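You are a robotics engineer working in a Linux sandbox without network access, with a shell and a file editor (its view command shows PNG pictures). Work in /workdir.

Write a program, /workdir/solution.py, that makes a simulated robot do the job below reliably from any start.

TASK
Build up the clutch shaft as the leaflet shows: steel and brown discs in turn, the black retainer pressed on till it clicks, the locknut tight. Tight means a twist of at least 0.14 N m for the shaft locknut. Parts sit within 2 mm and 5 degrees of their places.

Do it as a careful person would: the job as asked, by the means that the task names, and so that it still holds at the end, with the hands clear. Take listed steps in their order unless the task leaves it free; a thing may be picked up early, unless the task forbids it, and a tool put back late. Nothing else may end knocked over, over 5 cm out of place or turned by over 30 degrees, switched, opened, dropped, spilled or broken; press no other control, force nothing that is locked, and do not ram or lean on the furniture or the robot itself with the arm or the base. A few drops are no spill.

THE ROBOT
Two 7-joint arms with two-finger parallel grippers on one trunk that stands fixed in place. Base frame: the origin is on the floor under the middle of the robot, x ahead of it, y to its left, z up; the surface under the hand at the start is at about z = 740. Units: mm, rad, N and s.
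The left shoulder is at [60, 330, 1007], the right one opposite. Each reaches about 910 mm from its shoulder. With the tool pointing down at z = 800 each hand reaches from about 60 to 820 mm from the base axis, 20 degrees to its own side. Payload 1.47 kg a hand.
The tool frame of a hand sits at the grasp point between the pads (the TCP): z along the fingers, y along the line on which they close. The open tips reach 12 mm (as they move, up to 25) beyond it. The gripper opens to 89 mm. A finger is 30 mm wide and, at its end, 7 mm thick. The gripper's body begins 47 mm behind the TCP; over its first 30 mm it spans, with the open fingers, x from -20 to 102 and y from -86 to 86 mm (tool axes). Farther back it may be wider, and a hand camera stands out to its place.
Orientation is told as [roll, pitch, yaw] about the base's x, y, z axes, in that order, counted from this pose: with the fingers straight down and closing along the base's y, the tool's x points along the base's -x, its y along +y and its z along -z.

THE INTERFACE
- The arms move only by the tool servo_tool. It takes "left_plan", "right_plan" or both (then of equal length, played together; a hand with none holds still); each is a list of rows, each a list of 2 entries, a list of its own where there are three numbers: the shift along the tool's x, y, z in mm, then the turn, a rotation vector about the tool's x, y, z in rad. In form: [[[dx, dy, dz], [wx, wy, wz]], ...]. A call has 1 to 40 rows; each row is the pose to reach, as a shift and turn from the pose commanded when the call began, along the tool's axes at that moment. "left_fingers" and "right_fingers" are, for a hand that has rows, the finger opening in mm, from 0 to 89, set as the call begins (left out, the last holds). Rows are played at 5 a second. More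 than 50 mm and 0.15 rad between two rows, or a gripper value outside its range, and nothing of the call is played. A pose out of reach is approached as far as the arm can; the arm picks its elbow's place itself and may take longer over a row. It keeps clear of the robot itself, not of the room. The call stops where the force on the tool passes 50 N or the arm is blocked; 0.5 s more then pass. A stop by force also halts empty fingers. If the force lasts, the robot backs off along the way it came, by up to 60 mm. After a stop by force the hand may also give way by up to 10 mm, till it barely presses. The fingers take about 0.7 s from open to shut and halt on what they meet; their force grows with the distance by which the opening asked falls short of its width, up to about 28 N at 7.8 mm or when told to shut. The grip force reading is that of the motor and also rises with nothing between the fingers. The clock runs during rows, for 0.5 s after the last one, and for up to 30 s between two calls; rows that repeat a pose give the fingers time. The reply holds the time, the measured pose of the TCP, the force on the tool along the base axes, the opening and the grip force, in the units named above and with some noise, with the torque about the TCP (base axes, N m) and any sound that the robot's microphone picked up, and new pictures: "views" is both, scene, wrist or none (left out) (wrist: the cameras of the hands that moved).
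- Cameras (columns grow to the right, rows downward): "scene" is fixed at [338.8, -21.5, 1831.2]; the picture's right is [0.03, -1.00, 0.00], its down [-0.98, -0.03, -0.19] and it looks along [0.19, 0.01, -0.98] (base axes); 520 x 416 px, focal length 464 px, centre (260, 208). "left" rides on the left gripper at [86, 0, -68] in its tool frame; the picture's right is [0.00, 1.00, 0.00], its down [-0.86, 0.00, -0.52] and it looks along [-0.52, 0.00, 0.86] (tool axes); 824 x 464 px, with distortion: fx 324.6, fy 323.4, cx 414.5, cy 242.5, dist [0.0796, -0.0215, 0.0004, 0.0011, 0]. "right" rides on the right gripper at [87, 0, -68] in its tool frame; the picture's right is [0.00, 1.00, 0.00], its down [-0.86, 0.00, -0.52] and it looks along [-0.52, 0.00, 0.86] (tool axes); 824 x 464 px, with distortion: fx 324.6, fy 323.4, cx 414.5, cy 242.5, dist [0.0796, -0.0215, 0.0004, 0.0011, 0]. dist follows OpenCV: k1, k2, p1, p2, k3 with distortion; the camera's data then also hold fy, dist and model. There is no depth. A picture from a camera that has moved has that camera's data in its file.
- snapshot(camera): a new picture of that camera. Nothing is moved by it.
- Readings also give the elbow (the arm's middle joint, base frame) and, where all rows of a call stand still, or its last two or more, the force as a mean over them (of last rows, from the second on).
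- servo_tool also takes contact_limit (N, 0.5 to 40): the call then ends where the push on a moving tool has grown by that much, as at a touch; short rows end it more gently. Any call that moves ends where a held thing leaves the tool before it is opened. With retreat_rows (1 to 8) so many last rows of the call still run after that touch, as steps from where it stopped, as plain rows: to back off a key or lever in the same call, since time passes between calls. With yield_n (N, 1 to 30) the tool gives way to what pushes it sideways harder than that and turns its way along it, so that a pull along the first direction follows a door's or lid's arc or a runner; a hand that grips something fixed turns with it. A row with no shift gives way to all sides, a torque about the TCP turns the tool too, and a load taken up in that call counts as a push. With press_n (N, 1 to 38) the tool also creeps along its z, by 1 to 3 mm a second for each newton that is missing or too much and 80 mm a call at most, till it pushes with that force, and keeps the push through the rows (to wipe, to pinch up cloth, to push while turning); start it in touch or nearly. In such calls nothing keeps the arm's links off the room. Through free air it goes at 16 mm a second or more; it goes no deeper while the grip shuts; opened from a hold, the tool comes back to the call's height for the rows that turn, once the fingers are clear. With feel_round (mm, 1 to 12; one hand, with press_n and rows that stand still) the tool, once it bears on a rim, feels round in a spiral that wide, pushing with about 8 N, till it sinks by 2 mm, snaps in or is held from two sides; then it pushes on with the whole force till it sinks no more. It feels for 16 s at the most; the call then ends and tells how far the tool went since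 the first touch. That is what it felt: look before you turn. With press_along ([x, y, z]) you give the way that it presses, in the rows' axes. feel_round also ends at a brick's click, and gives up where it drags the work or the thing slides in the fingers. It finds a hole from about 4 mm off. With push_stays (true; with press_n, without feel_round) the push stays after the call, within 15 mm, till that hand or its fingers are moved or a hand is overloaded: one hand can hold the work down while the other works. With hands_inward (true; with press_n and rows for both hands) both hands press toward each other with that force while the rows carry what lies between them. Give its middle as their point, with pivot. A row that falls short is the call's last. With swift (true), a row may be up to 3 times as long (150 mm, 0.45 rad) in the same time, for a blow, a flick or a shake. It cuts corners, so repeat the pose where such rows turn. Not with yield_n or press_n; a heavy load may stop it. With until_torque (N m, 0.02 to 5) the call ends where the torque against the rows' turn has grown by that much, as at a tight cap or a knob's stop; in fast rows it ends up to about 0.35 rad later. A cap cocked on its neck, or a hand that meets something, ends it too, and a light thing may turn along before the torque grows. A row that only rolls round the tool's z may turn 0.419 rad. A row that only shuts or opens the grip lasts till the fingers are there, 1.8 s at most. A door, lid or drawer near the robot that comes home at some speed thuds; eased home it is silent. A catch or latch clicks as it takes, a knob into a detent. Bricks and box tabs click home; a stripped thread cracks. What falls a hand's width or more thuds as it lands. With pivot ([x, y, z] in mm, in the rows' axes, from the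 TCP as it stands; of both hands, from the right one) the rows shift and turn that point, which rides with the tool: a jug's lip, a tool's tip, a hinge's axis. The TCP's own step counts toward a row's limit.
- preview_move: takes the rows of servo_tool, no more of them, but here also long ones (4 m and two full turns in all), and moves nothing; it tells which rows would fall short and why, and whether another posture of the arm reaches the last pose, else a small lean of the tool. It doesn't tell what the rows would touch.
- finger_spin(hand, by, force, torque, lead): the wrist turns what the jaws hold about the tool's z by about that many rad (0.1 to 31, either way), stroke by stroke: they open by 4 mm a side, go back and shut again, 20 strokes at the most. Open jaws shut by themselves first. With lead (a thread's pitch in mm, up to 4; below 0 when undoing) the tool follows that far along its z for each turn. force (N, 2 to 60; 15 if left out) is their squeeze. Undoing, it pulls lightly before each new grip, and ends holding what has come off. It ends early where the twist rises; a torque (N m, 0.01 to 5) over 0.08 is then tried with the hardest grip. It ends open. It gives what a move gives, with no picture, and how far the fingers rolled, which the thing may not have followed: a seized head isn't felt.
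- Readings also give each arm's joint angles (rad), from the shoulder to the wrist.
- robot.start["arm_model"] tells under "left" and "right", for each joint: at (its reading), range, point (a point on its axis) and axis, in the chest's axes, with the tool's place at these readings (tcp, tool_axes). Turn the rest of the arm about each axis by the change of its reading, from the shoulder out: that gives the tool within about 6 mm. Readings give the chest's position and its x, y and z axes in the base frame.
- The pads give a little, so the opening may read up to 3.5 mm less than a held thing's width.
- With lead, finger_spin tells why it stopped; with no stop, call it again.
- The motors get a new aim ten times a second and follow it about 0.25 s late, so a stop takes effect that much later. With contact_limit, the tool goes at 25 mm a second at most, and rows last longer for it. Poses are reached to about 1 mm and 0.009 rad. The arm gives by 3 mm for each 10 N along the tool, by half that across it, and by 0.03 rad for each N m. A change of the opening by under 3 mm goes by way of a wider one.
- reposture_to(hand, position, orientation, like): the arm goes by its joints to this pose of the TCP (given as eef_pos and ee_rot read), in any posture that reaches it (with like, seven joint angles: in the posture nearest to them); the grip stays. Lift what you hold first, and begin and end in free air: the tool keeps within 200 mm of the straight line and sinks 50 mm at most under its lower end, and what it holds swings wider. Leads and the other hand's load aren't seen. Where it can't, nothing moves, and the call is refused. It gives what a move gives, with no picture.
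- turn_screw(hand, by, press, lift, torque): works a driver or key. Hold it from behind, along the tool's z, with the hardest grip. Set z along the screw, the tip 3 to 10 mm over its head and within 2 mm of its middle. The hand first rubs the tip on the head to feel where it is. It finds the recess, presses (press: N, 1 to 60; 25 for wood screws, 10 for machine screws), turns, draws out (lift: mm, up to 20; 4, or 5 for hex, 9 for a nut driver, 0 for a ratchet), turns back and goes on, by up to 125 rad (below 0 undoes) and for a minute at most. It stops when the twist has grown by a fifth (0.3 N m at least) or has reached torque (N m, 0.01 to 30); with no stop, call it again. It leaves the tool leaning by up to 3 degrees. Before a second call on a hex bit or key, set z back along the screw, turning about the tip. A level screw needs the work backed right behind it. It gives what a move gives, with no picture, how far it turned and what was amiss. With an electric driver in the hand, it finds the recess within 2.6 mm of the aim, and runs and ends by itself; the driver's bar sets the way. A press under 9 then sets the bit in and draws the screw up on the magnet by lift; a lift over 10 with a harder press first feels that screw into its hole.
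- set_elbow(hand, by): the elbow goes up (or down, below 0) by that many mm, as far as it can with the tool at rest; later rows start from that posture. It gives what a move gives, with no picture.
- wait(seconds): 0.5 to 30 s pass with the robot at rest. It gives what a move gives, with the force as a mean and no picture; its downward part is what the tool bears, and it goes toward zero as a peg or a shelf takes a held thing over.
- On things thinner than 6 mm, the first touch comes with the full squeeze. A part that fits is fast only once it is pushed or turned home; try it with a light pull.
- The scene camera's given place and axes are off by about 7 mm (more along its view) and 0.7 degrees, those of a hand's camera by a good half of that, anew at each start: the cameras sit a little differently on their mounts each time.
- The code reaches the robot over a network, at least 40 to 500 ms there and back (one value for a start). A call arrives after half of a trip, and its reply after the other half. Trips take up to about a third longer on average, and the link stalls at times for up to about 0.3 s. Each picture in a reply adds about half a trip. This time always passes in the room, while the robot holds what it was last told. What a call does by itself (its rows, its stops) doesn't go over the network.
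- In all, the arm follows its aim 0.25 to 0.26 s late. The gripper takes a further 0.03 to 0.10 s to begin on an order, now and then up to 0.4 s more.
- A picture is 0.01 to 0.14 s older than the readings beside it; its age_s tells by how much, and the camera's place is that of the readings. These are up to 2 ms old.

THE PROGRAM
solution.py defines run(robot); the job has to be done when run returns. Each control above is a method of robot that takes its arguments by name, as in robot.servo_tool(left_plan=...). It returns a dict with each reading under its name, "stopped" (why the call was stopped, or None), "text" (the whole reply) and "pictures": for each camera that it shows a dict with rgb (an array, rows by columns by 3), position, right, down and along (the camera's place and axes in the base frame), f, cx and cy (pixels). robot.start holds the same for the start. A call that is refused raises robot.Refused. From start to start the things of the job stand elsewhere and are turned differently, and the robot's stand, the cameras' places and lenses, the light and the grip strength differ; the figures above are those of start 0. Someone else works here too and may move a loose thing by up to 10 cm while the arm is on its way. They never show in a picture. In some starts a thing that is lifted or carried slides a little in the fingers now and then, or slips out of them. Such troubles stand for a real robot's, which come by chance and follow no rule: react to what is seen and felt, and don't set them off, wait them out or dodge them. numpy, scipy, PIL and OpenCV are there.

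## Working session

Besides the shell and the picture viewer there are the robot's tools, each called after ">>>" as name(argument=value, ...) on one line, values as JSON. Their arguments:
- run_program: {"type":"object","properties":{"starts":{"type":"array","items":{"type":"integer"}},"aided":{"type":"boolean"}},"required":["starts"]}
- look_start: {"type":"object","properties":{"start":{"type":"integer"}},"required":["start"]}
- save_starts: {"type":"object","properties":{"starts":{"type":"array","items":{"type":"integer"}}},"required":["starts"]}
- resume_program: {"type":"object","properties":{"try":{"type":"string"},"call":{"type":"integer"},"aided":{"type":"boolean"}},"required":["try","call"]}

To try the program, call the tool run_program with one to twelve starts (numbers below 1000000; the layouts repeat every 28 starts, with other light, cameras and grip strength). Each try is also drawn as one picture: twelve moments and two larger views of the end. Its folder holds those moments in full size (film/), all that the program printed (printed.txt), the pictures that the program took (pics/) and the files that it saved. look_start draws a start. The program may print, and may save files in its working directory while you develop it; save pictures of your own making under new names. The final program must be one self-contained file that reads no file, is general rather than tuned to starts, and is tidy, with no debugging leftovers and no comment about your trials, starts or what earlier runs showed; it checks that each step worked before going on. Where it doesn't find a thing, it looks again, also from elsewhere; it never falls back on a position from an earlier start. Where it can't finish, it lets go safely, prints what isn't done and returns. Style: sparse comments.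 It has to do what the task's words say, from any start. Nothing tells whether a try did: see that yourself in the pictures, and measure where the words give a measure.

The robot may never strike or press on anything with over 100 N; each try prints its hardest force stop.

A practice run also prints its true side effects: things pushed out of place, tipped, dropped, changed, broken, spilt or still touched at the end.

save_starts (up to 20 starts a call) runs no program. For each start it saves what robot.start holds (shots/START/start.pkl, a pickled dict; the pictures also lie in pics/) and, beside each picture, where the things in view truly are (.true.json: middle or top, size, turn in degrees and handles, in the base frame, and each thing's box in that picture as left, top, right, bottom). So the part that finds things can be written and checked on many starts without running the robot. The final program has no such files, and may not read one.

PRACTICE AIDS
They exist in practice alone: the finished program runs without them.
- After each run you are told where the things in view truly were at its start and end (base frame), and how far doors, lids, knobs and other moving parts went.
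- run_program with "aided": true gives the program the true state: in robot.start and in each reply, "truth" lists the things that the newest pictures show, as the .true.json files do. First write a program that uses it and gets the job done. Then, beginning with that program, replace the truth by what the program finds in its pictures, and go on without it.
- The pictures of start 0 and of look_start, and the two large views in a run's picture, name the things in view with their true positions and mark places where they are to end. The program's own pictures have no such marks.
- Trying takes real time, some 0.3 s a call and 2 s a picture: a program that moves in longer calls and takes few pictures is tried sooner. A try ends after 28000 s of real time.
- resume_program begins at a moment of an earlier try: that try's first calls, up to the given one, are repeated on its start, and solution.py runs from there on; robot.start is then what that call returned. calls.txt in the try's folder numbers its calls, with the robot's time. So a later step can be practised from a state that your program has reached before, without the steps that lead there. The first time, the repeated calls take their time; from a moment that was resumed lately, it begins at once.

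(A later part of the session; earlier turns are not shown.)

```bash
cd /workdir/dev; cat p7_job.py
```

```text
# ---------------------------------------------------------------- the job

RIM_Z, HUB_Z, SHAFT_Z = BOARD_Z + 69, BOARD_Z + 71, BOARD_Z + 118
LOWEST_TCP = SHAFT_Z - 46
DISCS = (STEEL, BROWN, BACKING)

# Heights over the board: of a part's foot on its seat, and of its foot once it is past all that could catch it.
Step = namedtuple("Step", "shape seat entered", defaults=[None])
STEPS = [Step(PISTON, 30, 60), Step(SPRING, 41, 50.5), Step(RETAINER, 55, 61.5), Step(HUB, 42, 54),
         Step(STEEL, 41), Step(BROWN, 43.8), Step(STEEL, 46.6), Step(BROWN, 49.4), Step(STEEL, 52.2), Step(BROWN, 55),
         Step(BACKING, 58), Step(WASHER, 71, 80), Step(PINION, 74, 80), Step(BEARING, 90, 94), Step(NUT, 101, 113)]

# Place (for the left hand), yaw and lean of the tool.
SURVEY = [((400, 300, 1030), 0.3, -0.15), ((450, 110, 1020), 0.15, 0), ((590, 60, 1000), 1.1, 0),
          ((660, 140, 990), 0.05, 0), ((720, 200, 1000), 0.3, 0.45), ((670, 380, 990), 0.5, 0),
          ((560, 230, 1010), 1.9, 0), ((500, 280, 1020), 3.1, 0)]
NUT_TORQUE = 0.25


def home(arm):
    return tool_pose([330, arm.side * 450, 1020], arm.side * 1.0)


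def raised(arm, T, z):
    """The pose lifted to a height, and drawn towards the shoulder as far as the reach asks."""
    if T[2, 3] >= z:
        return T
    T, inward = shifted(T, (z - T[2, 3]) * UP), -about_z(arm.bearing(T[:3, 3]))[:, 0]
    return next((P for P in (shifted(T, by * inward) for by in range(0, 150, 5)) if arm.slack(P) > 12), T)


def solid(shape):
    return shape.hull * np.r_[[shape.radius / shape.rings[:, 1].max()] * 2, 1]


class Load:
    """A part in a hand; its pose is in the tool's frame."""

    def __init__(self, plan, part, pose):
        self.arm, self.width, self.shape, self.origin, self.pose = plan.arm, plan.hold.width, part.shape, part.place, pose

    @property
    def points(self):
        return apply(self.pose, solid(self.shape))

    @property
    def held(self):
        return -4.5 < self.arm.opening - self.width < 4

    @property
    def foot(self):
        return (self.arm.measured() @ self.pose)[2, 3] - self.shape.height / 2


class Job:
    def __init__(self, robot):
        self.arms = [Arm(robot, name) for name in SIDE]
        self.arm, self.load, self.basket, self.hub = self.arms[0], None, None, None
        self.ground, self.loose, self.todo = Terrain(), [], list(STEPS)
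        self.lost_at, self.unseen, self.misses = None, [], 0
        self.dice = np.random.default_rng(1)

    # ------------------------------------------------------------ getting about

    def terrain(self, without=None):
        terrain = Terrain(self.ground.heights)
        for part in self.loose:
            if part is not without:
                terrain.add(apply(part.pose, solid(part.shape)))
        return terrain

    def use(self, arm):
        if arm is not self.arm:
            self.park(self.arm)
            self.arm = arm

    def park(self, arm):
        if not self.travel(arm, home(arm)):
            self.straighten(arm)
            if not arm.reposture(home(arm)):
                raise Trouble(f"the {arm.name} hand finds no way back")

    def routes(self, arm, goal):
        yield [goal]
        way = (goal - arm.aim)[:3, 3] * [1, 1, 0]
        if goal[2, 3] > arm.aim[2, 3]:
            yield [shifted(goal, -unit(way) * min(80, np.linalg.norm(way))), goal]
        for z in (850, 900, 940, 1000):
            yield [raised(arm, arm.aim, z), raised(arm, goal, z), goal]
        for yaw in (1.0, 2.5):
            middle = tool_pose([450, arm.side * 250, 1020], arm.side * yaw)
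            yield [raised(arm, backed(arm.aim, 30), 950), middle, raised(arm, backed(goal, 30), 950), goal]

    def straighten(self, arm):
        """Undoes the twist that builds up in the shoulder, high over everything."""
        above = raised(arm, arm.aim, 920)
        high = raised(arm, shifted(above, [min(0, self.basket[0, 3] + 120 - above[0, 3]), 0, 0]), 980)
        arm.move(above, high, step=30)
        if arm.aim[2, 3] > 915 or arm.aim[2, 3] > 830 and not self.over_shaft(arm):
            arm.reposture(high)
        self.check_load()

    def travel(self, arm, goal, opening=None, then=()):
        """Takes the first route that is clear and in reach; tells whether the hand got there."""
        terrain, load = self.terrain(), self.load if self.load and self.load.arm is arm else None
        if arm.twist > 0.9 and np.linalg.norm((goal - arm.aim)[:3] * [100, 100, 100, 1]) > 40:
            self.straighten(arm)
        for stops in self.routes(arm, goal):
            poses = [arm.aim] + arm.path(stops, step=12)
            room = np.min([terrain.clearance(poses, width, load and load.points)
                           for width in (arm.opening, opening or arm.opening)], axis=0)
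            if room.min() > min(20, room[0] - 2, room[-1] - 2) and arm.can_follow(stops + list(then)):
                arrived = arm.move(*stops, step=30 if load else 45, rest=1, fingers=opening)
                self.check_load()
                if arm.reading["stopped"]:
                    raise Mishap(f"the {arm.name} hand was stopped on its way")
                return arrived
        log("   no route", arm.name, goal[:3, 3], arm.split(goal))  #D
        return False

    def check_load(self):
        load = self.load
        if load and not load.held:
            way = (load.origin - load.arm.aim[:3, 3]) * [1, 1, 0]
            self.load, self.lost_at = None, load.arm.aim[:3, 3] + unit(way) * min(100, 0.6 * np.linalg.norm(way))
            load.arm.move(shifted(load.arm.aim, 3 * UP), rest=3, fingers=load.width + 7)
            raise Mishap(f"the {load.shape.name} slipped from the fingers")

    # ------------------------------------------------------------ looking

    def survey(self):
        for attempt in range(3):
            try:
                return self.map_table(attempt)
            except Mishap as mishap:
                print(f"Looking again: {mishap}.")
        raise Trouble("the work place could not be made out")

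    def map_table(self, scatter):
        views, cloud = [], []
        for arm in self.arms:
            arm.reposture(home(arm))
        for arm in self.arms:
            own = []
            for (x, y, z), yaw, lean in SURVEY:
                x, y, z = [x, y, z] + scatter * self.dice.uniform([-25, -20, 0], [0, 20, 15])
                arm.move(tool_pose([x, arm.side * y, z], arm.side * yaw, lean), rest=1, fingers=89)
                own.append(arm.look())
            arm.move(home(arm))
            arm.mount_error, points = calibrate(own)
            arm.grey = table_colour(own)
            for view in own:
                view.grey = arm.grey
            views, cloud = views + own, cloud + [points]
            log("calibrated", arm.name, arm.mount_error)  #D
        basket, cloud = find_basket(views), np.concatenate(cloud)
        if basket is None or basket.match < 0.3:
            raise Mishap("the clutch basket was not found")
        self.basket = frame([*basket.place[:2], BOARD_Z + BASKET.height / 2], about_z(heading(basket.pose)))
        board = find_board(self.basket, views)
        self.hub = frame([*basket.place[:2], HUB_Z - HUB.height / 2])
        self.loose = self.find([step.shape for step in self.todo], views, self.whole_area())
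        self.ground = fixed_terrain(board, self.basket, find_leaflet(cloud, views, board),
                                    clutter_in(cloud, board, self.loose))
        for part in self.loose:
            if part.shape in PEGGED and part.place[2] > PEG_Z - 3:
                self.ground.add_round(part.place, part.shape.rings[0, 1] - 6, PEG_Z + 1)
        compare(BASKET, self.basket, "survey", basket.match)  #D

    def whole_area(self):
        return grid(np.arange(300, 950, 2.0), self.basket[1, 3] + np.arange(-500, 500, 2.0), BOARD_Z + 3)

    def assembly(self):
        """What hides things near the shaft: the basket and the parts on it."""
        return [(BASKET.rings, self.basket)] + [(step.shape.rings, self.seats(step)[0])
                                                for step in STEPS[:-len(self.todo)] if step.seat + step.shape.height > 64]

    def find(self, shapes, views, area, levels=LEVELS):
        """Looks for parts, but not where others lie or where a close look has twice shown nothing."""
        mirages = [a for a, b in combinations(self.unseen, 2) if distance(a.pose, b.pose) < 8]
        basket = [Sighting(BASKET, self.basket, [])] * (levels is LEVELS)
        found = find_parts(shapes, views, area, self.loose + mirages + basket, levels, self.assembly())
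        for part in found: compare(part.shape, part.pose, "found", part.match)  #D
        return found

    def look_at(self, arm, place, terrain, earlier=(), axis=UP, distances=(185, 230, 290), chance=0.0):
        """A picture of a place, taken well apart from the earlier ones; None if there is no way to one."""
        self.use(arm)
        poses, rays, costs = viewpoints(arm, place, terrain, distances)
        costs += 1.5 * (1 - abs(rays @ axis)) + chance * self.dice.random(len(costs))
        costs += 0.15 * (1 - poses[:, :3, 0] @ arm.aim[:3, 0])
        for view in earlier:
            costs += 4 * np.maximum(0, 0.65 - np.arccos(np.clip(rays @ unit(view.eye - place), -1, 1)))
        for k in np.argsort(costs)[:8]:
            if self.travel(arm, poses[k], 89):
                return arm.look()
        return None

    def nearest_arm(self, place):
        return min(self.arms, key=lambda arm: np.linalg.norm(arm.shoulder - place) - 60 * (arm is self.arm))

    def pictures(self, arm, spots, distances, chance):
        views = []
        for spot in spots:
            view = self.look_at(arm, spot, self.terrain(), views[-4:], distances=distances, chance=chance)
            views += [view] if view else []
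        return views

    def search_around(self, shape, place):
        """Looks for a part that is not where it was."""
        spots = [np.r_[place[:2] + offset, BOARD_Z] for offset in ((0, 0), (0, 0), (70, 60), (70, -60), (-70, 0))]
        views, steps = self.pictures(self.nearest_arm(place), spots, (270, 320), 0.5), np.arange(-170, 170, 2.0)
        found = views and self.find([shape], views, grid(place[0] + steps, place[1] + steps, BOARD_Z + 3))
        if not any(part.match > 0.45 * shape.crispness for part in found) and np.linalg.norm((place - self.basket[:3, 3])[:2]) < 170:
            found += self.search_basket(shape)
        self.loose += sorted(found, key=lambda part: part.match)[-1:]
        return bool(found)

    def search_basket(self, shape):
        """Looks for a part that has fallen onto the basket or against it."""
        middle, steps = self.basket[:3, 3], np.arange(-110, 110, 2.0)
        views, found = self.pictures(self.arm, [middle - 20 * UP] * 5, (210, 250), 0.5), []
        top = max([RIM_Z] + [BOARD_Z + step.seat + step.shape.height for step in STEPS[:-len(self.todo)]])
        for levels in ((BOARD_Z, BOARD_Z + 12), (BOARD_Z + 26,), (RIM_Z - 8, RIM_Z + 2), (top, top + 10)):
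            found += views and self.find([shape], views, grid(middle[0] + steps, middle[1] + steps, levels[0] + 10), levels)
        return [part for part in found if part.match > 0.3 * shape.crispness
                and (np.linalg.norm((part.place - middle)[:2]) > 4 or part.lowest > top + 2)
                and self.ground.sunk(apply(part.pose, shape.face)) < 0.3]

    def search_everywhere(self):
        views = []
        for arm in sorted(self.arms, key=lambda arm: arm is not self.arm):
            spots = [np.array([x, self.basket[1, 3] + arm.side * y, BOARD_Z]) for x, y in product((420, 610, 800), (70, 230, 390))]
            views += self.pictures(arm, spots, (270, 320), 1.5)
        self.loose = []
        self.loose = self.find([step.shape for step in self.todo], views, self.whole_area())

    def study(self, arm, part, chance):
        """Sees a part from close by. Returns the new sighting, if the part is still there, and the pictures."""
        views, shape, blockers = [], part.shape, self.assembly()
        for _ in range(2):
            view = self.look_at(arm, part.place, self.terrain(part), views, part.pose[:3, 2], chance=chance)
            views += [view] if view else []
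        self.loose.remove(part)
        levels = LEVELS if part.lowest < PEG_Z + 4 else (part.lowest,)
        seen = views and search_at(shape, part.place, views, levels, within=14, tries=4, blockers=blockers)
        again = views and polish(shape, part.pose, views, blockers)
        if again and colour_fits(shape, again.pose, views, blockers) and (not seen or merit(again) > merit(seen)):
            seen = again
        if seen: compare(shape, seen.pose, "close", seen.match)  #D
        if not seen or seen.match < 0.36 * shape.crispness or not rests(seen, levels):
            self.unseen.append(part)
            return None, views
        self.loose.append(settled(seen, views, blockers))
        return self.loose[-1], views

    # ------------------------------------------------------------ picking up

    def seats(self, step):
        """The poses that a part may have on its seat."""
        first = self.hub if step.shape is BROWN else self.basket
        count = 6 if step.shape is BROWN else 12 if step.seat + step.shape.height > 70 else 4
        place = [*self.basket[:2, 3], BOARD_Z + step.seat + step.shape.height / 2]
        return np.array([frame(place, about_z(heading(first) + 2 * PI * k / count)) for k in range(count)])

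    def seat_poses(self, step, grasp):
        """The tool's poses for each grasp at each seat. Deep in the basket, the fingers need its slots."""
        if step.shape not in DISCS:
            spin = np.zeros(grasp.shape) + np.eye(4)
            across = unit(grasp[..., :2, 1])
            spin[..., 0, :2], spin[..., 1, :2] = across[..., ::-1] * [1, -1], across
            grasp = spin @ grasp
        return self.seats(step) @ grasp[..., None, :, :]

    def seat_strain(self, arm, step, grasp):
        poses = self.seat_poses(step, grasp)
        return np.maximum(arm.strain(poses), arm.strain(frame((SHAFT_Z + 12 - BOARD_Z - step.seat) * UP) @ poses))

    def plans(self, part, step):
        """Ways to pick a part up, the best first. Those that cannot fit it serve to lay it down elsewhere."""
        terrain, holds = self.terrain(part), HOLDS[part.shape]
        plans = [plan for arm in self.arms for plan in plan_grasps(
            arm, part, holds[0], terrain, lambda arm, grasp: self.seat_strain(arm, step, grasp).min(-1))]
        if not any(plan.cost < 3 for plan in plans):
            plans += [plan._replace(cost=plan.cost + 3) for arm, hold in product(self.arms, holds)
                      for plan in plan_grasps(arm, part, hold, terrain)]
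        return sorted(plans, key=lambda plan: plan.cost)

    def fetch(self, step, chance):
        """Picks up the part for a step; tells whether it is held so that it can be fitted."""
        shape = step.shape
< truncated lines 294-486 >
...    """Lowers the held part down the shaft; tells whether it got far enough to be let go."""
        load, arm = self.load, self.load.arm
        if step.shape in DISCS:
            return self.insert_disc(step, seat)
        arm.move(self.lowest(load, shifted(seat, -1.5 * UP)), step=2, contact_limit=4)
        self.check_load()
        log("   foot", round(load.foot, 1))  #D
        if load.foot > BOARD_Z + step.entered:
            arm.move(rest=3, press_n=6, feel_round=3, press_along=(-arm.aim[2, :3]).tolist())
            arm.resync()
            self.check_load()
            log("   foot", round(load.foot, 1))  #D
        return load.foot < BOARD_Z + step.entered

    def insert_disc(self, step, seat):
        """The fingers cannot follow a disc into the basket, so it is lined up closely before it is let go."""
        arm, low = self.load.arm, self.lowest(self.load, seat)
        above = max(0, HUB_Z + 0.5 - BOARD_Z - step.seat - (low - seat)[2, 3])
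        arm.move(shifted(low, above * UP), step=2.5, contact_limit=3)
        self.check_load()
        if arm.aim[2, 3] > low[2, 3] + above + 2:
            return False
        if arm.reading["stopped"]:
            arm.move(shifted(arm.aim, 0.8 * UP))
        for attempt in range(4):
            disc, shift, angle = self.misfit(arm.look())
            log("   misfit", shift[:2], round(np.degrees(angle), 1))  #D
            if np.linalg.norm(shift) < 0.35 + 0.08 * attempt and abs(angle) < (0.05 if step.shape is BROWN else 0.012):
                break
            arm.nudge(frame(disc + shift, about_z(angle)) @ frame(-disc) @ arm.measured())
            self.check_load()
        arm.move(frame([*arm.aim[:2, 3], max(LOWEST_TCP + 1, seat[2, 3] - 1)], arm.aim[:3, :3]), step=1.2, contact_limit=3)
        log("   foot", round(self.load.foot, 1), "w", arm.opening, "tips", round(apply(arm.measured(), hand_points(arm.opening)[0])[:, 2].min(), 1))  #D
        return True

    def misfit(self, view):
        """Where a picture shows the held disc, and the shift and turn that would set it true over the hub."""
        shape, guess = self.load.shape, view.tool @ self.load.pose
        dump("close", shape.name, self.load.pose, self.basket, self.hub, self.load.arm)  #D
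        disc = snap(shape, shape.edges, guess, [view], (0.7, 0.5, 0.4), [(BASKET.rings[3:], self.basket)],
                    (guess, view.tool[:3, :3], [1, 1, 0.05, 0.01, 0.01, 0.01]))
        basket = snap(BASKET, BASKET_RIM, self.basket, [view], (1, 0.6, 0.4), [(shape.rings, disc), (HUB.rings, self.hub)],
                      (self.basket, np.eye(3), [1, 1, 0.01, 1e-4, 1e-4, 1e-3]))
        self.see_hub(view, basket, [(shape.rings, disc)])
        log("   basket", (basket - disc)[:2, 3], "hub", (self.hub - disc)[:2, 3], "was", (self.basket - guess)[:2, 3])  #D
        middle = (basket[:3, 3] + self.hub[:3, 3]) / 2
        angle = wrap(heading(self.hub if shape is BROWN else basket) - heading(disc), 2 * PI / shape.order)
        return disc[:3, 3], (middle - disc[:3, 3]) * [1, 1, 0], angle

    def let_go(self):
        load, arm = self.load, self.load.arm
        self.load = None
        arm.grip(load.width + (4.5 if load.shape in (SPRING, RETAINER) else 7))
        arm.move(rest=1)

    def touch(self, arm, start, depth, force):
        """Lowers the finger tips onto what is below them. Returns its height."""
        arm.move(shifted(start, -depth * UP), step=2.5, contact_limit=force)
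        height = arm.measured()[2, 3] - tip_reach(arm.opening)
        arm.move(start, step=15)
        return height

    def upright(self, choices):
        """Goes to the easiest of the choices, each a list of poses, with either hand."""
        costs = [(arm.strain(np.array(poses)).max() + (arm is not self.arm) + 0.3 * (1 - poses[0][:3, 0] @ arm.aim[:3, 0]), n, k)
                 for n, arm in enumerate(self.arms) for k, poses in enumerate(choices)]
        return [(self.arms[n], choices[k]) for cost, n, k in sorted(costs) if cost < 50]

    def press_on_shaft(self, step, force):
        """Presses a part home with a finger tip on either side of the shaft. Returns the height of its top."""
        top = BOARD_Z + step.seat + step.shape.height
        opening = 19 if top < RIM_Z else 16
        z = max(top + 22, RIM_Z + 14, self.arm.aim[2, 3] - 10 if self.over_shaft(self.arm) else 0) + tip_reach(opening)
        if self.over_shaft(self.arm) and self.arm.aim[2, 2] < -0.999:
            arm, start = self.arm, frame([*self.basket[:2, 3], z], self.arm.aim[:3, :3])
            start = frame(start[:3, 3], turn(swing(start[:3, 2], -UP)) @ start[:3, :3])
            arm.move(start, step=12)
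            arm.grip(opening)
        else:
            self.withdraw()
            choices = [[tool_pose([*self.basket[:2, 3], SHAFT_Z + 38], yaw)] for yaw in np.arange(0, 2 * PI, PI / 6)]
            arm, (start,) = self.reach_any(choices, opening)
        return self.touch(arm, start, start[2, 3] - max(LOWEST_TCP, top - 4 + tip_reach(opening)), force)

    def press_through_slots(self, step, pair, force):
        """Presses a disc home with one finger, through two opposite slots. Returns the heights of its top there."""
        self.withdraw()
        opening, top = 30, BOARD_Z + step.seat + step.shape.height
        axes = frame([*self.basket[:2, 3], SHAFT_Z + 38], about_z(heading(self.basket) + pair * PI / 2))
        arm, starts = self.reach_any([[axes @ tool_pose([end * 38.5, side * (opening / 2 + 4.2), 0], flip) for end in (-1, 1)]
                                      for flip, side in product((0, PI), (-1, 1))], opening)
        heights = []
        for start in starts:
            def tips_at(z):
                return shifted(start, (z + tip_reach(opening) - start[2, 3]) * UP)

            arm.move(start, tips_at(RIM_Z + 14), step=25)
            if arm.move(tips_at(max(RIM_Z - 7, top - 4)), step=2.5, contact_limit=force) and top < RIM_Z - 5:
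                # The finger is thicker higher up, and fits the slot only with its pad close to the slot's edge.
                aside = axes[:3, 1] * np.sign(apply(inverse(axes), start[:3, 3])[1])
                arm.move(shifted(arm.aim, 8 * aside), step=0.8, contact_limit=2)
                arm.nudge(shifted(arm.measured(), -(0.9 + (arm.opening - opening) / 2) * aside), (0.5, 0.5, 3))
                start = frame([*arm.aim[:2, 3], start[2, 3]], start[:3, :3])
                arm.move(tips_at(RIM_Z - 7), tips_at(max(LOWEST_TCP + 1 - tip_reach(opening), top - 4)),
                         step=2.5, contact_limit=force)
            heights.append(arm.measured()[2, 3] - tip_reach(arm.opening))
            arm.move(start, step=15)
        log("   heights", np.array(heights) - top)  #D
        return np.array(heights)

    def unhook(self, yaw):
        """Presses on the hub's top, and drags a disc that is hooked there till it drops. Returns the height of the tips."""
        self.withdraw()
        arm, (start,) = self.reach_any([[tool_pose([*self.basket[:2, 3], SHAFT_Z + 38], yaw + flip)] for flip in (0, PI)], 32)
        arm.move(shifted(start, (HUB_Z + 20 + tip_reach(32) - start[2, 3]) * UP), step=20)
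        arm.move(shifted(arm.aim, -23 * UP), step=2, contact_limit=4)
        log("   rim", round(arm.measured()[2, 3] - tip_reach(32), 1))  #D
        if arm.measured()[2, 3] - tip_reach(32) > HUB_Z + 1.5:
            arm.move(rest=3, press_n=6, feel_round=5)
            arm.resync()
            log("   rim", round(arm.measured()[2, 3] - tip_reach(32), 1))  #D
        height = arm.measured()[2, 3] - tip_reach(32)
        arm.move(shifted(arm.aim, 15 * UP), start, step=15)
        return height

    def reach_any(self, choices, opening):
        for arm, poses in self.upright(choices):
            self.use(arm)
            if self.travel(arm, poses[0], opening, then=poses[1:]):
                return arm, poses
        raise Mishap("neither hand gets there")

    def over_shaft(self, arm):
        return np.linalg.norm((arm.aim - self.basket)[:2, 3]) < 25

    def withdraw(self):
        """Lifts the hand straight off the shaft."""
        arm = self.arm
        if self.over_shaft(arm) and arm.aim[2, 3] < SHAFT_Z + 36:
            arm.move(shifted(arm.aim, (SHAFT_Z + 38 - arm.aim[2, 3]) * UP), step=15)

    def press_home(self, step):
        """Presses a part onto its seat. Returns by how much its top is then too high."""
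        if step.shape in DISCS:
            return self.press_disc_home(step)
        top = BOARD_Z + step.seat + step.shape.height
        for attempt in range(4):
            excess = self.press_on_shaft(step, (12 if step.shape is RETAINER else 5) + 4 * attempt) - top
            log("   top", round(excess, 1), self.arm.heard[-10:])  #D
            if excess < 1.6 and (step.shape is not RETAINER or any("snap" in arm.heard for arm in self.arms)):
                break
        else:
            excess = self.press_on_shaft(step, 2) - top
        self.withdraw()
        return excess

    def press_disc_home(self, step):
        """The same for a disc, which may hang askew. The fingers cannot get quite down to the lowest ones."""
        top = max(BOARD_Z + step.seat + step.shape.height, LOWEST_TCP - 24)
        wanted = 2 if top < LOWEST_TCP - 23 else 1
        for attempt in range(8):
            excess = self.press_through_slots(step, attempt % 2, min(5 + 2 * attempt, 13)) - top
            wanted = wanted - 1 if abs(excess).max() < 1.6 else 2
            if not wanted or excess.max() < -1.6:
                break
            if wanted == 2 and (attempt > 1 or excess.min() < -1.6 or excess.max() > RIM_Z - top):
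                height = max(self.unhook(heading(self.basket) + (attempt / 2 + k) * PI / 2) for k in (0, 1))
                if height > HUB_Z + 1.5 and attempt > 2:
                    excess = np.array([height - top])
                    break
        self.withdraw()
        return excess[abs(excess).argmax()]

    def regrip(self, load, seat, excess):
        """Takes hold again of a part that is stuck above its seat."""
        arm, stuck = load.arm, shifted(seat, excess * UP)
        goal = self.lowest(load, stuck)
        self.use(arm)
        if self.travel(arm, shifted(goal, (SHAFT_Z + 38 - goal[2, 3]) * UP), load.width + 7, then=[goal]):
            arm.move(goal, step=2.5, contact_limit=3)
            arm.grip(load.width - 13)
            load.pose = inverse(arm.measured()) @ stuck @ load.pose
            self.load = load
            if load.held:
                return
            self.let_go()
        raise Trouble(f"the {load.shape.name} is stuck above its seat")

    def tighten(self, step):
        """Runs the locknut down. If it binds too early, it is run back and started again."""
        load, arm = self.load, self.load.arm
        self.load = None
        for _ in range(20):
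            reply = arm.call("finger_spin", hand=arm.name, by=12, lead=1.5, torque=NUT_TORQUE)
            arm.resync()
            log("   spin", round(load.foot, 1), reply["text"][-50:].replace("\n", " "))  #D
            if "rose to the torque" in reply["text"] and load.foot < BOARD_Z + step.seat + 4:
                return
            if "rose to the torque" in reply["text"]:
                arm.call("finger_spin", hand=arm.name, by=-10, lead=-1.5)
                arm.resync()
                arm.move(shifted(arm.aim, -8 * UP * load.held), step=1.5, contact_limit=4)
        raise Trouble("the locknut does not come tight")

    def mount(self, step, chance):
        """Puts the held part on its seat. If that fails, it is still in the hand."""
        load, shape = self.load, step.shape
        for attempt in range(4):
            seat = self.hover(step, chance + 0.6 * attempt)
            if seat is None:
                break
            if self.insert(step, seat):
                self.tighten(step) if shape is NUT else self.let_go()
                self.lost_at = self.basket[:3, 3]
                excess = self.press_home(step)
                if excess < -1.6:
                    raise Mishap(f"the {shape.name} is not on the shaft")
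                self.lost_at = None
                if excess < 1.6:
                    self.hub = seat @ load.pose if shape is HUB else self.hub
                    return True
                if shape is NUT:
                    raise Trouble("the locknut binds above its seat")
                self.regrip(load, seat, excess)
            load.arm.move(shifted(load.arm.aim, (SHAFT_Z + 12 - load.foot) * UP), step=10)
            self.check_load()
        return False

    def recover(self, step):
        """Looks for a part that was lost. Tells whether it has ended up on its seat."""
        place, found = self.lost_at, self.search_around(step.shape, self.lost_at)
        near = np.linalg.norm((place - self.basket[:3, 3])[:2]) < 130
        seated = near and not found and abs(self.press_home(step)) < 1.6
        self.lost_at = None
        return seated

    def fit(self, step):
        self.unseen = []
        for attempt in range(20):
            chance = 0.3 * min(attempt, 3)
            try:
                log("STEP", step.shape.name, attempt)  #D
                self.withdraw()
                if self.load:
                    self.set_down()
                if self.lost_at is not None and self.recover(step) or self.fetch(step, chance) and self.mount(step, chance):
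                    self.ground.add(apply(self.seats(step)[0], solid(step.shape)))
                    return
            except Mishap as mishap:
                print(f"Trying again: {mishap}.")
                log("MISHAP", mishap)  #D
        raise Trouble(f"the {step.shape.name} could not be fitted")

    def leave(self):
        """Lays down whatever is still held and takes the hand away."""
        if self.basket is None:
            return
        with suppress(Mishap, Trouble):
            self.withdraw()
            if self.load:
                self.set_down()
        with suppress(Mishap):
            if self.load:
                self.arm.move(shifted(self.arm.aim, (TABLE_Z - self.load.foot) * UP), step=3, contact_limit=3)
                self.let_go()
                self.arm.move(raised(self.arm, self.arm.aim, 940), step=15)
        for _ in range(3):
            with suppress(Mishap, Trouble):
                return self.park(self.arm)


def run(robot):
    robot = spy(robot)  #D
    job = Job(robot)
    try:
        if not resume(job, robot):  #D
         job.survey()  #D
        #F job.survey()
        while job.todo:
            keep(job)  #D
            job.fit(job.todo[0])
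            job.todo.pop(0)
        print("The clutch shaft is built up and the locknut is tight.")
    except Trouble as trouble:
        print(f"Not done: {trouble}. Still to fit: {', '.join(step.shape.name for step in job.todo)}.")
    except Exception: log(_tb.format_exc()); print(_tb.format_exc()[-600:])  #D
    finally:
        robot.save()  #D
        job.leave()
```

```bash
cd /workdir/dev; sed -n 290,490p p7_job.py
```

```text
    def fetch(self, step, chance):
        """Picks up the part for a step; tells whether it is held so that it can be fitted."""
        shape = step.shape
        if not any(part.shape is shape for part in self.loose):
            self.search_everywhere()
        if not any(part.shape is shape for part in self.loose):
            self.lost_at = self.basket[:3, 3]
            raise Mishap(f"the {shape.name} was not found")
        options = [(part, self.plans(part, step)) for part in self.loose if part.shape is shape]
        part, plans = min(options, key=lambda option: option[1][0].cost if option[1] else 100)
        seen, views = self.study(plans[0].arm if plans else self.nearest_arm(part.place), part, chance)
        if not seen:
            self.lost_at = part.place
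            raise Mishap(f"the {shape.name} is not where it was")
        plans = sorted(self.plans(seen, step), key=lambda plan: plan.cost + 0.5 * (plan.arm is not self.arm)
                       + chance * self.dice.random())
        tried = []
        for plan in plans * (self.misses < 3):
            pose = seen.pose @ plan.grasp
            if len(tried) < 10 and all(arm is not plan.arm or np.linalg.norm(R - pose[:3, :3]) > 0.15 for arm, R in tried):
                tried.append((plan.arm, pose[:3, :3]))
                self.use(plan.arm)
                log("  plan", plan.arm.name, round(plan.cost, 2), plan.fitting, plan.opening, inverse(plan.grasp)[:3, 2:].T.ravel())  #D
                if self.travel(plan.arm, backed(pose, 45), plan.opening, then=[pose]):
                    self.misses += 1
                    self.grasp(seen, plan, views)
                    self.misses = 0
                    return plan.fitting
        self.misses = 0
        self.drag(seen)
        raise Mishap(f"the {shape.name} could not be gripped where it lay")

    def drag(self, part):
        """Slides a part to where there is more room or reach, with a corner of the shut fingers pressed on its middle."""
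        terrain, points = self.terrain(part), apply(part.pose, solid(part.shape))
        around = np.concatenate([circle(part.shape.radius + gap, 24) for gap in (8, 20)])
        moves = []
        for way, length in product(np.c_[circle(1, 16), np.zeros(16)], (30, 60, 90, 120)):
            front = points[(points - part.place) @ way > 0.3 * part.shape.radius]
            swept = front + way * np.arange(6, length + 8, 3)[:, None, None]
            if terrain.under(swept, terrain.heights).max() < max(part.lowest + 2.5, terrain.under(part.place, terrain.heights) + 1):
                end = part.place + length * way
                level = terrain.under(end, terrain.heights)
                uneven = abs(terrain.under(end[:2] + around, terrain.heights) - level) > 2
                reach = max(arm.slack(tool_pose(end + 30 * UP)) for arm in self.arms)
                moves.append((3 * uneven.mean() + max(0, 35 - reach) / 15 + length / 200 + 0.3 * self.dice.random(), length * way))
        move = min(moves, key=lambda move: move[0], default=(0, 0 * UP))[1]
        top, choices = np.r_[part.place[:2], points[:, 2].max()], []
        for yaw, lean in product(np.arange(0, 2 * PI, PI / 8), (0.25, -0.3, -0.5, -0.75)):
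            T = tool_pose(top, yaw, lean) @ frame([-15 * np.sign(lean), 0, -tip_reach(2)])
            low = shifted(T, (part.lowest - top[2]) * UP * (part.shape.rings[0, 0] > 12))
            if terrain.above(np.array([shifted(low, s * move) for s in np.linspace(0, 1, 8)]), hand_points(2)[1]).min() > 6:
                choices.append([shifted(T, 25 * UP), T, shifted(T, move)])
        if moves and choices:
            arm, (above, start, _) = self.reach_any(choices, 2)
            log("  drag", move, arm.name, arm.split(start))  #D
            arm.move(shifted(start, 6 * UP), step=10)
            arm.move(shifted(start, (part.lowest - top[2] - 3) * UP), step=1.5, contact_limit=2.5)
            arm.move(shifted(arm.aim, move), step=4, press_n=3, press_along=(-arm.aim[2, :3]).tolist())
            arm.resync()
            arm.move(shifted(arm.aim, 40 * UP), step=10)
            self.loose[self.loose.index(part)] = Sighting(part.shape, shifted(part.pose, move), [])

    def grasp(self, part, plan, views):
        arm, shape, blockers = plan.arm, part.shape, self.assembly()
        view = arm.look()
        pose = settled(Sighting(shape, snap(shape, shape.edges, part.pose, views + [view], (1.2, 0.8, 0.5), blockers),
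                                views + [view], blockers), views + [view], blockers).pose
        match = Sighting(shape, pose, [view], blockers).match
        compare(shape, pose, "before", match)  #D
        hazy = match < 0.22 * shape.crispness
        if hazy and self.misses == 1:
            raise Mishap(f"the {shape.name} seems to have moved")
        goal = (part.pose if hazy else pose) @ plan.grasp
        arm.move(backed(goal, 22), step=20)
        # The tips advance as they shut. Beside a thin part that lies flat, they feel for the ground first.
        advance, thin = tip_reach(plan.hold.width) - tip_reach(plan.opening), shape.height < 4 and plan.room < 1.5
        if not arm.move(backed(goal, -(advance + 2.5) * thin), step=3, contact_limit=4):
            if apply(inverse(goal), arm.aim[:3, 3])[2] < -2.5:
                arm.move(backed(goal, 45), step=10)
                raise Mishap(f"the fingers met something on their way to the {shape.name}")
            arm.move(backed(arm.aim, advance + (-0.3 if thin else 0.6)))
        elif shape in DISCS and not thin:
            arm.nudge(goal, (1.2, 1.2, 0.35))
        arm.grip(plan.hold.width - 13)
        offset = apply(inverse(arm.measured()), goal[:3, 3]) * [1, 0, 1]
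        load = Load(plan, part, shifted(inverse(plan.grasp), offset))
        if not load.held:
            arm.grip(max(plan.opening, arm.opening + 5))
            arm.move(backed(goal, 45), step=10)
            raise Mishap(f"the {shape.name} was not gripped as meant")
        self.loose.remove(part)
        self.load = load
        arm.move(shifted(arm.aim, 12 * UP), shifted(backed(arm.aim, 30), 20 * UP), step=8)
        self.check_load()

    def see_load(self):
        """Finds how the part really sits in the fingers. Returns the picture."""
        load, view = self.load, self.load.arm.look()
        shape, axes, guess = load.shape, view.tool[:3, :3], view.tool @ load.pose
        fits = [Sighting(shape, snap(shape, shape.edges, guess, [view], (1.5, 1, 0.6, 0.4), prior=(
            guess, axes, [1.5, 0.8, 0.12, 0.02, 0.03, 0.03])), [view])]
        dump("hand", shape.name, load.pose, self.basket, self.hub, load.arm)  #D
        poses = [frame(guess[:3, 3], turn(pitch * axes[:, 1]) @ guess[:3, :3]) for pitch in np.arange(-0.75, 0.8, 0.15)]
        shifts = grid(np.arange(-9, 9.1, 1.0), np.arange(-9, 9.1, 1.5)).reshape(-1, 3)[:, [0, 2, 1]] @ axes.T
        found, expected = support(shape, shape.rough, np.array(poses), [view], shape.grain, shifts)
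        scores = (found - 0.2 * expected) / np.sqrt(expected + 30)
        for k in np.argsort(-scores.max(1))[:3]:
            start = shifted(poses[k], shifts[scores[k].argmax()])
            fits.append(polish(shape, start, [view], prior=(start, axes, [3, 0.8, 2, 0.02, 0.15, 0.1])))
        best = max(fits, key=lambda fit: merit(fit) * (1.2 if fit is fits[0] else 1))
        compare(shape, best.pose, f"in hand {fits.index(best)} {np.array([f.match for f in fits])} moved {(inverse(view.tool) @ best.pose - load.pose)[:3, 2:].T.ravel()}", best.match)  #D
        if best.match > 0.2 * shape.crispness:
            # One picture tells the distance poorly, so a small change along the line of sight is not believed.
            pose = inverse(view.tool) @ best.pose
            ray, sunk = pose[:3, 3] - apply(inverse(view.tool), view.eye), pose[2, 3] - load.pose[2, 3]
            load.pose = shifted(pose, -ray * sunk / ray[2] * (abs(sunk) < 4))
        return view

    def set_down(self):
        """Lays the held part on a free spot, as near to upright as the hand can."""
        load, arm, terrain = self.load, self.load.arm, self.terrain()
        self.see_load()
        lean = set_down_lean(load.shape, load.pose)[0]
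        lowest = apply(tool_pose([0, 0, 0], 0, lean), np.r_[hand_points(load.width)[0], load.points])[:, 2].min()
        spots = terrain.free_spots(self.basket[:3, 3], load.shape.radius)
        reach = [np.minimum(other.slack(np.array([tool_pose(spot + 40 * UP) for spot in spots])),
                            other.slack(tool_pose([*self.basket[:2, 3], SHAFT_Z + 40]))) for other in self.arms]
        costs = np.maximum(0, 45 - np.max(reach, axis=0)) / 15 + np.linalg.norm((spots - self.basket[:3, 3])[:, :2], axis=1) / 200
        poses = []
        for spot, yaw in product(spots, np.arange(0, 2 * PI, PI / 8)):
            R = tool_pose(spot, yaw, lean)[:3, :3]
            poses.append(frame(spot - R @ load.pose[:3, 3] * [1, 1, 0] - lowest * UP, R))
        poses = np.array(poses)
        costs = np.repeat(costs, 16) + arm.strain(poses) + 0.2 * (1 - poses[:, :3, 0] @ arm.aim[:3, 0])
        costs += 0.2 * np.maximum(0, 20 - terrain.above(poses, hand_points(load.width + 14)[1]))
        for k in np.argsort(costs)[:60:5]:
            if self.travel(arm, shifted(poses[k], 30 * UP), then=[poses[k]]):
                arm.move(shifted(poses[k], 10 * UP), step=10)
                arm.move(shifted(poses[k], -5 * UP), step=1.5, contact_limit=3)
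                self.check_load()
                self.loose.append(Sighting(load.shape, arm.measured() @ load.pose, []))
                self.load = None
                arm.grip(load.width + 14)
                arm.move(shifted(backed(arm.aim, 40), 15 * UP), step=10)
                return
        raise Trouble(f"there is no place to lay the {load.shape.name} down")

    # ------------------------------------------------------------ fitting

    def see_basket(self, view, step):
        """The basket has play in its cleats, and the hub turns on the shaft."""
        blockers = [(self.load.shape.rings, view.tool @ self.load.pose)] + self.assembly()[3:]
        self.basket = snap(BASKET, BASKET.edges, self.basket, [view], (1.5, 1, 0.6, 0.4), blockers,
                           (self.basket, np.eye(3), [0.7, 0.7, 0.01, 1e-4, 1e-4, 0.01]))
        compare(BASKET, self.basket, "hover", Sighting(BASKET, self.basket, [view], blockers).match)  #D
        if step.shape in DISCS:
            self.see_hub(view, self.basket, blockers, anew=True)

    def see_hub(self, view, basket, blockers, anew=False):
        blockers = blockers + [(BASKET.rings, basket)]
        hub = frame([*basket[:2, 3], HUB_Z - HUB.height / 2], self.hub[:3, :3])
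        if anew:
            other = best_turn(HUB, hub, [view], blockers)
            matches = [Sighting(HUB, pose, [view], blockers).match for pose in (hub, other)]
            hub = other if matches[1] > matches[0] + 0.1 else hub
        self.hub = snap(HUB, HUB.edges, hub, [view], (0.8, 0.6, 0.4), blockers,
                        (hub, np.eye(3), [0.5, 0.5, 0.01, 1e-4, 1e-4, 0.2]))
        compare(HUB, self.hub, "hover", Sighting(HUB, self.hub, [view], blockers).match)  #D

    def target(self, step, chance=0.0):
        """Poses of the tool that put the held part on its seat, the best first."""
        arm, grasp = self.load.arm, inverse(self.load.pose)
        poses = self.seat_poses(step, grasp)
        costs = self.seat_strain(arm, step, grasp) + 0.3 * (1 - poses[:, :3, 0] @ arm.aim[:3, 0])
        costs += chance * self.dice.random(len(costs))
        return [poses[k] for k in np.argsort(costs) if costs[k] < 50]

    def hover(self, step, chance):
        """Brings the held part over the shaft. Returns the tool's pose for its seat."""
        load, arm, lift = self.load, self.load.arm, (SHAFT_Z + 12 - BOARD_Z - step.seat) * UP
        if not any(self.travel(arm, shifted(pose, lift)) for pose in self.target(step, chance)):
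            return None
        self.see_basket(self.see_load(), step)
        if abs(set_down_lean(load.shape, load.pose)[0]) > HOLDS[load.shape][0].lean + 0.12 or load.pose[2, 2] > -0.85:
            return None
        return next((pose for pose in self.target(step) if self.travel(arm, shifted(pose, lift - 8 * UP))), None)

    def lowest(self, load, pose):
        """The pose, raised as far as the basket and the shaft ask."""
        tips = apply(pose, hand_points(load.width)[0])[:, 2].min()
        floor = {SPRING: RIM_Z - 14, HUB: RIM_Z + 1.5, **dict.fromkeys(DISCS, RIM_Z + 0.8)}.get(load.shape, 0)
        return shifted(pose, max(0, LOWEST_TCP - pose[2, 3], floor - tips) * UP)

    def insert(self, step, seat):
        """Lowers the held part down the shaft; tells whether it got far enough to be let go."""
        load, arm = self.load, self.load.arm
        if step.shape in DISCS:
            return self.insert_disc(step, seat)
        arm.move(self.lowest(load, shifted(seat, -1.5 * UP)), step=2, contact_limit=4)
```

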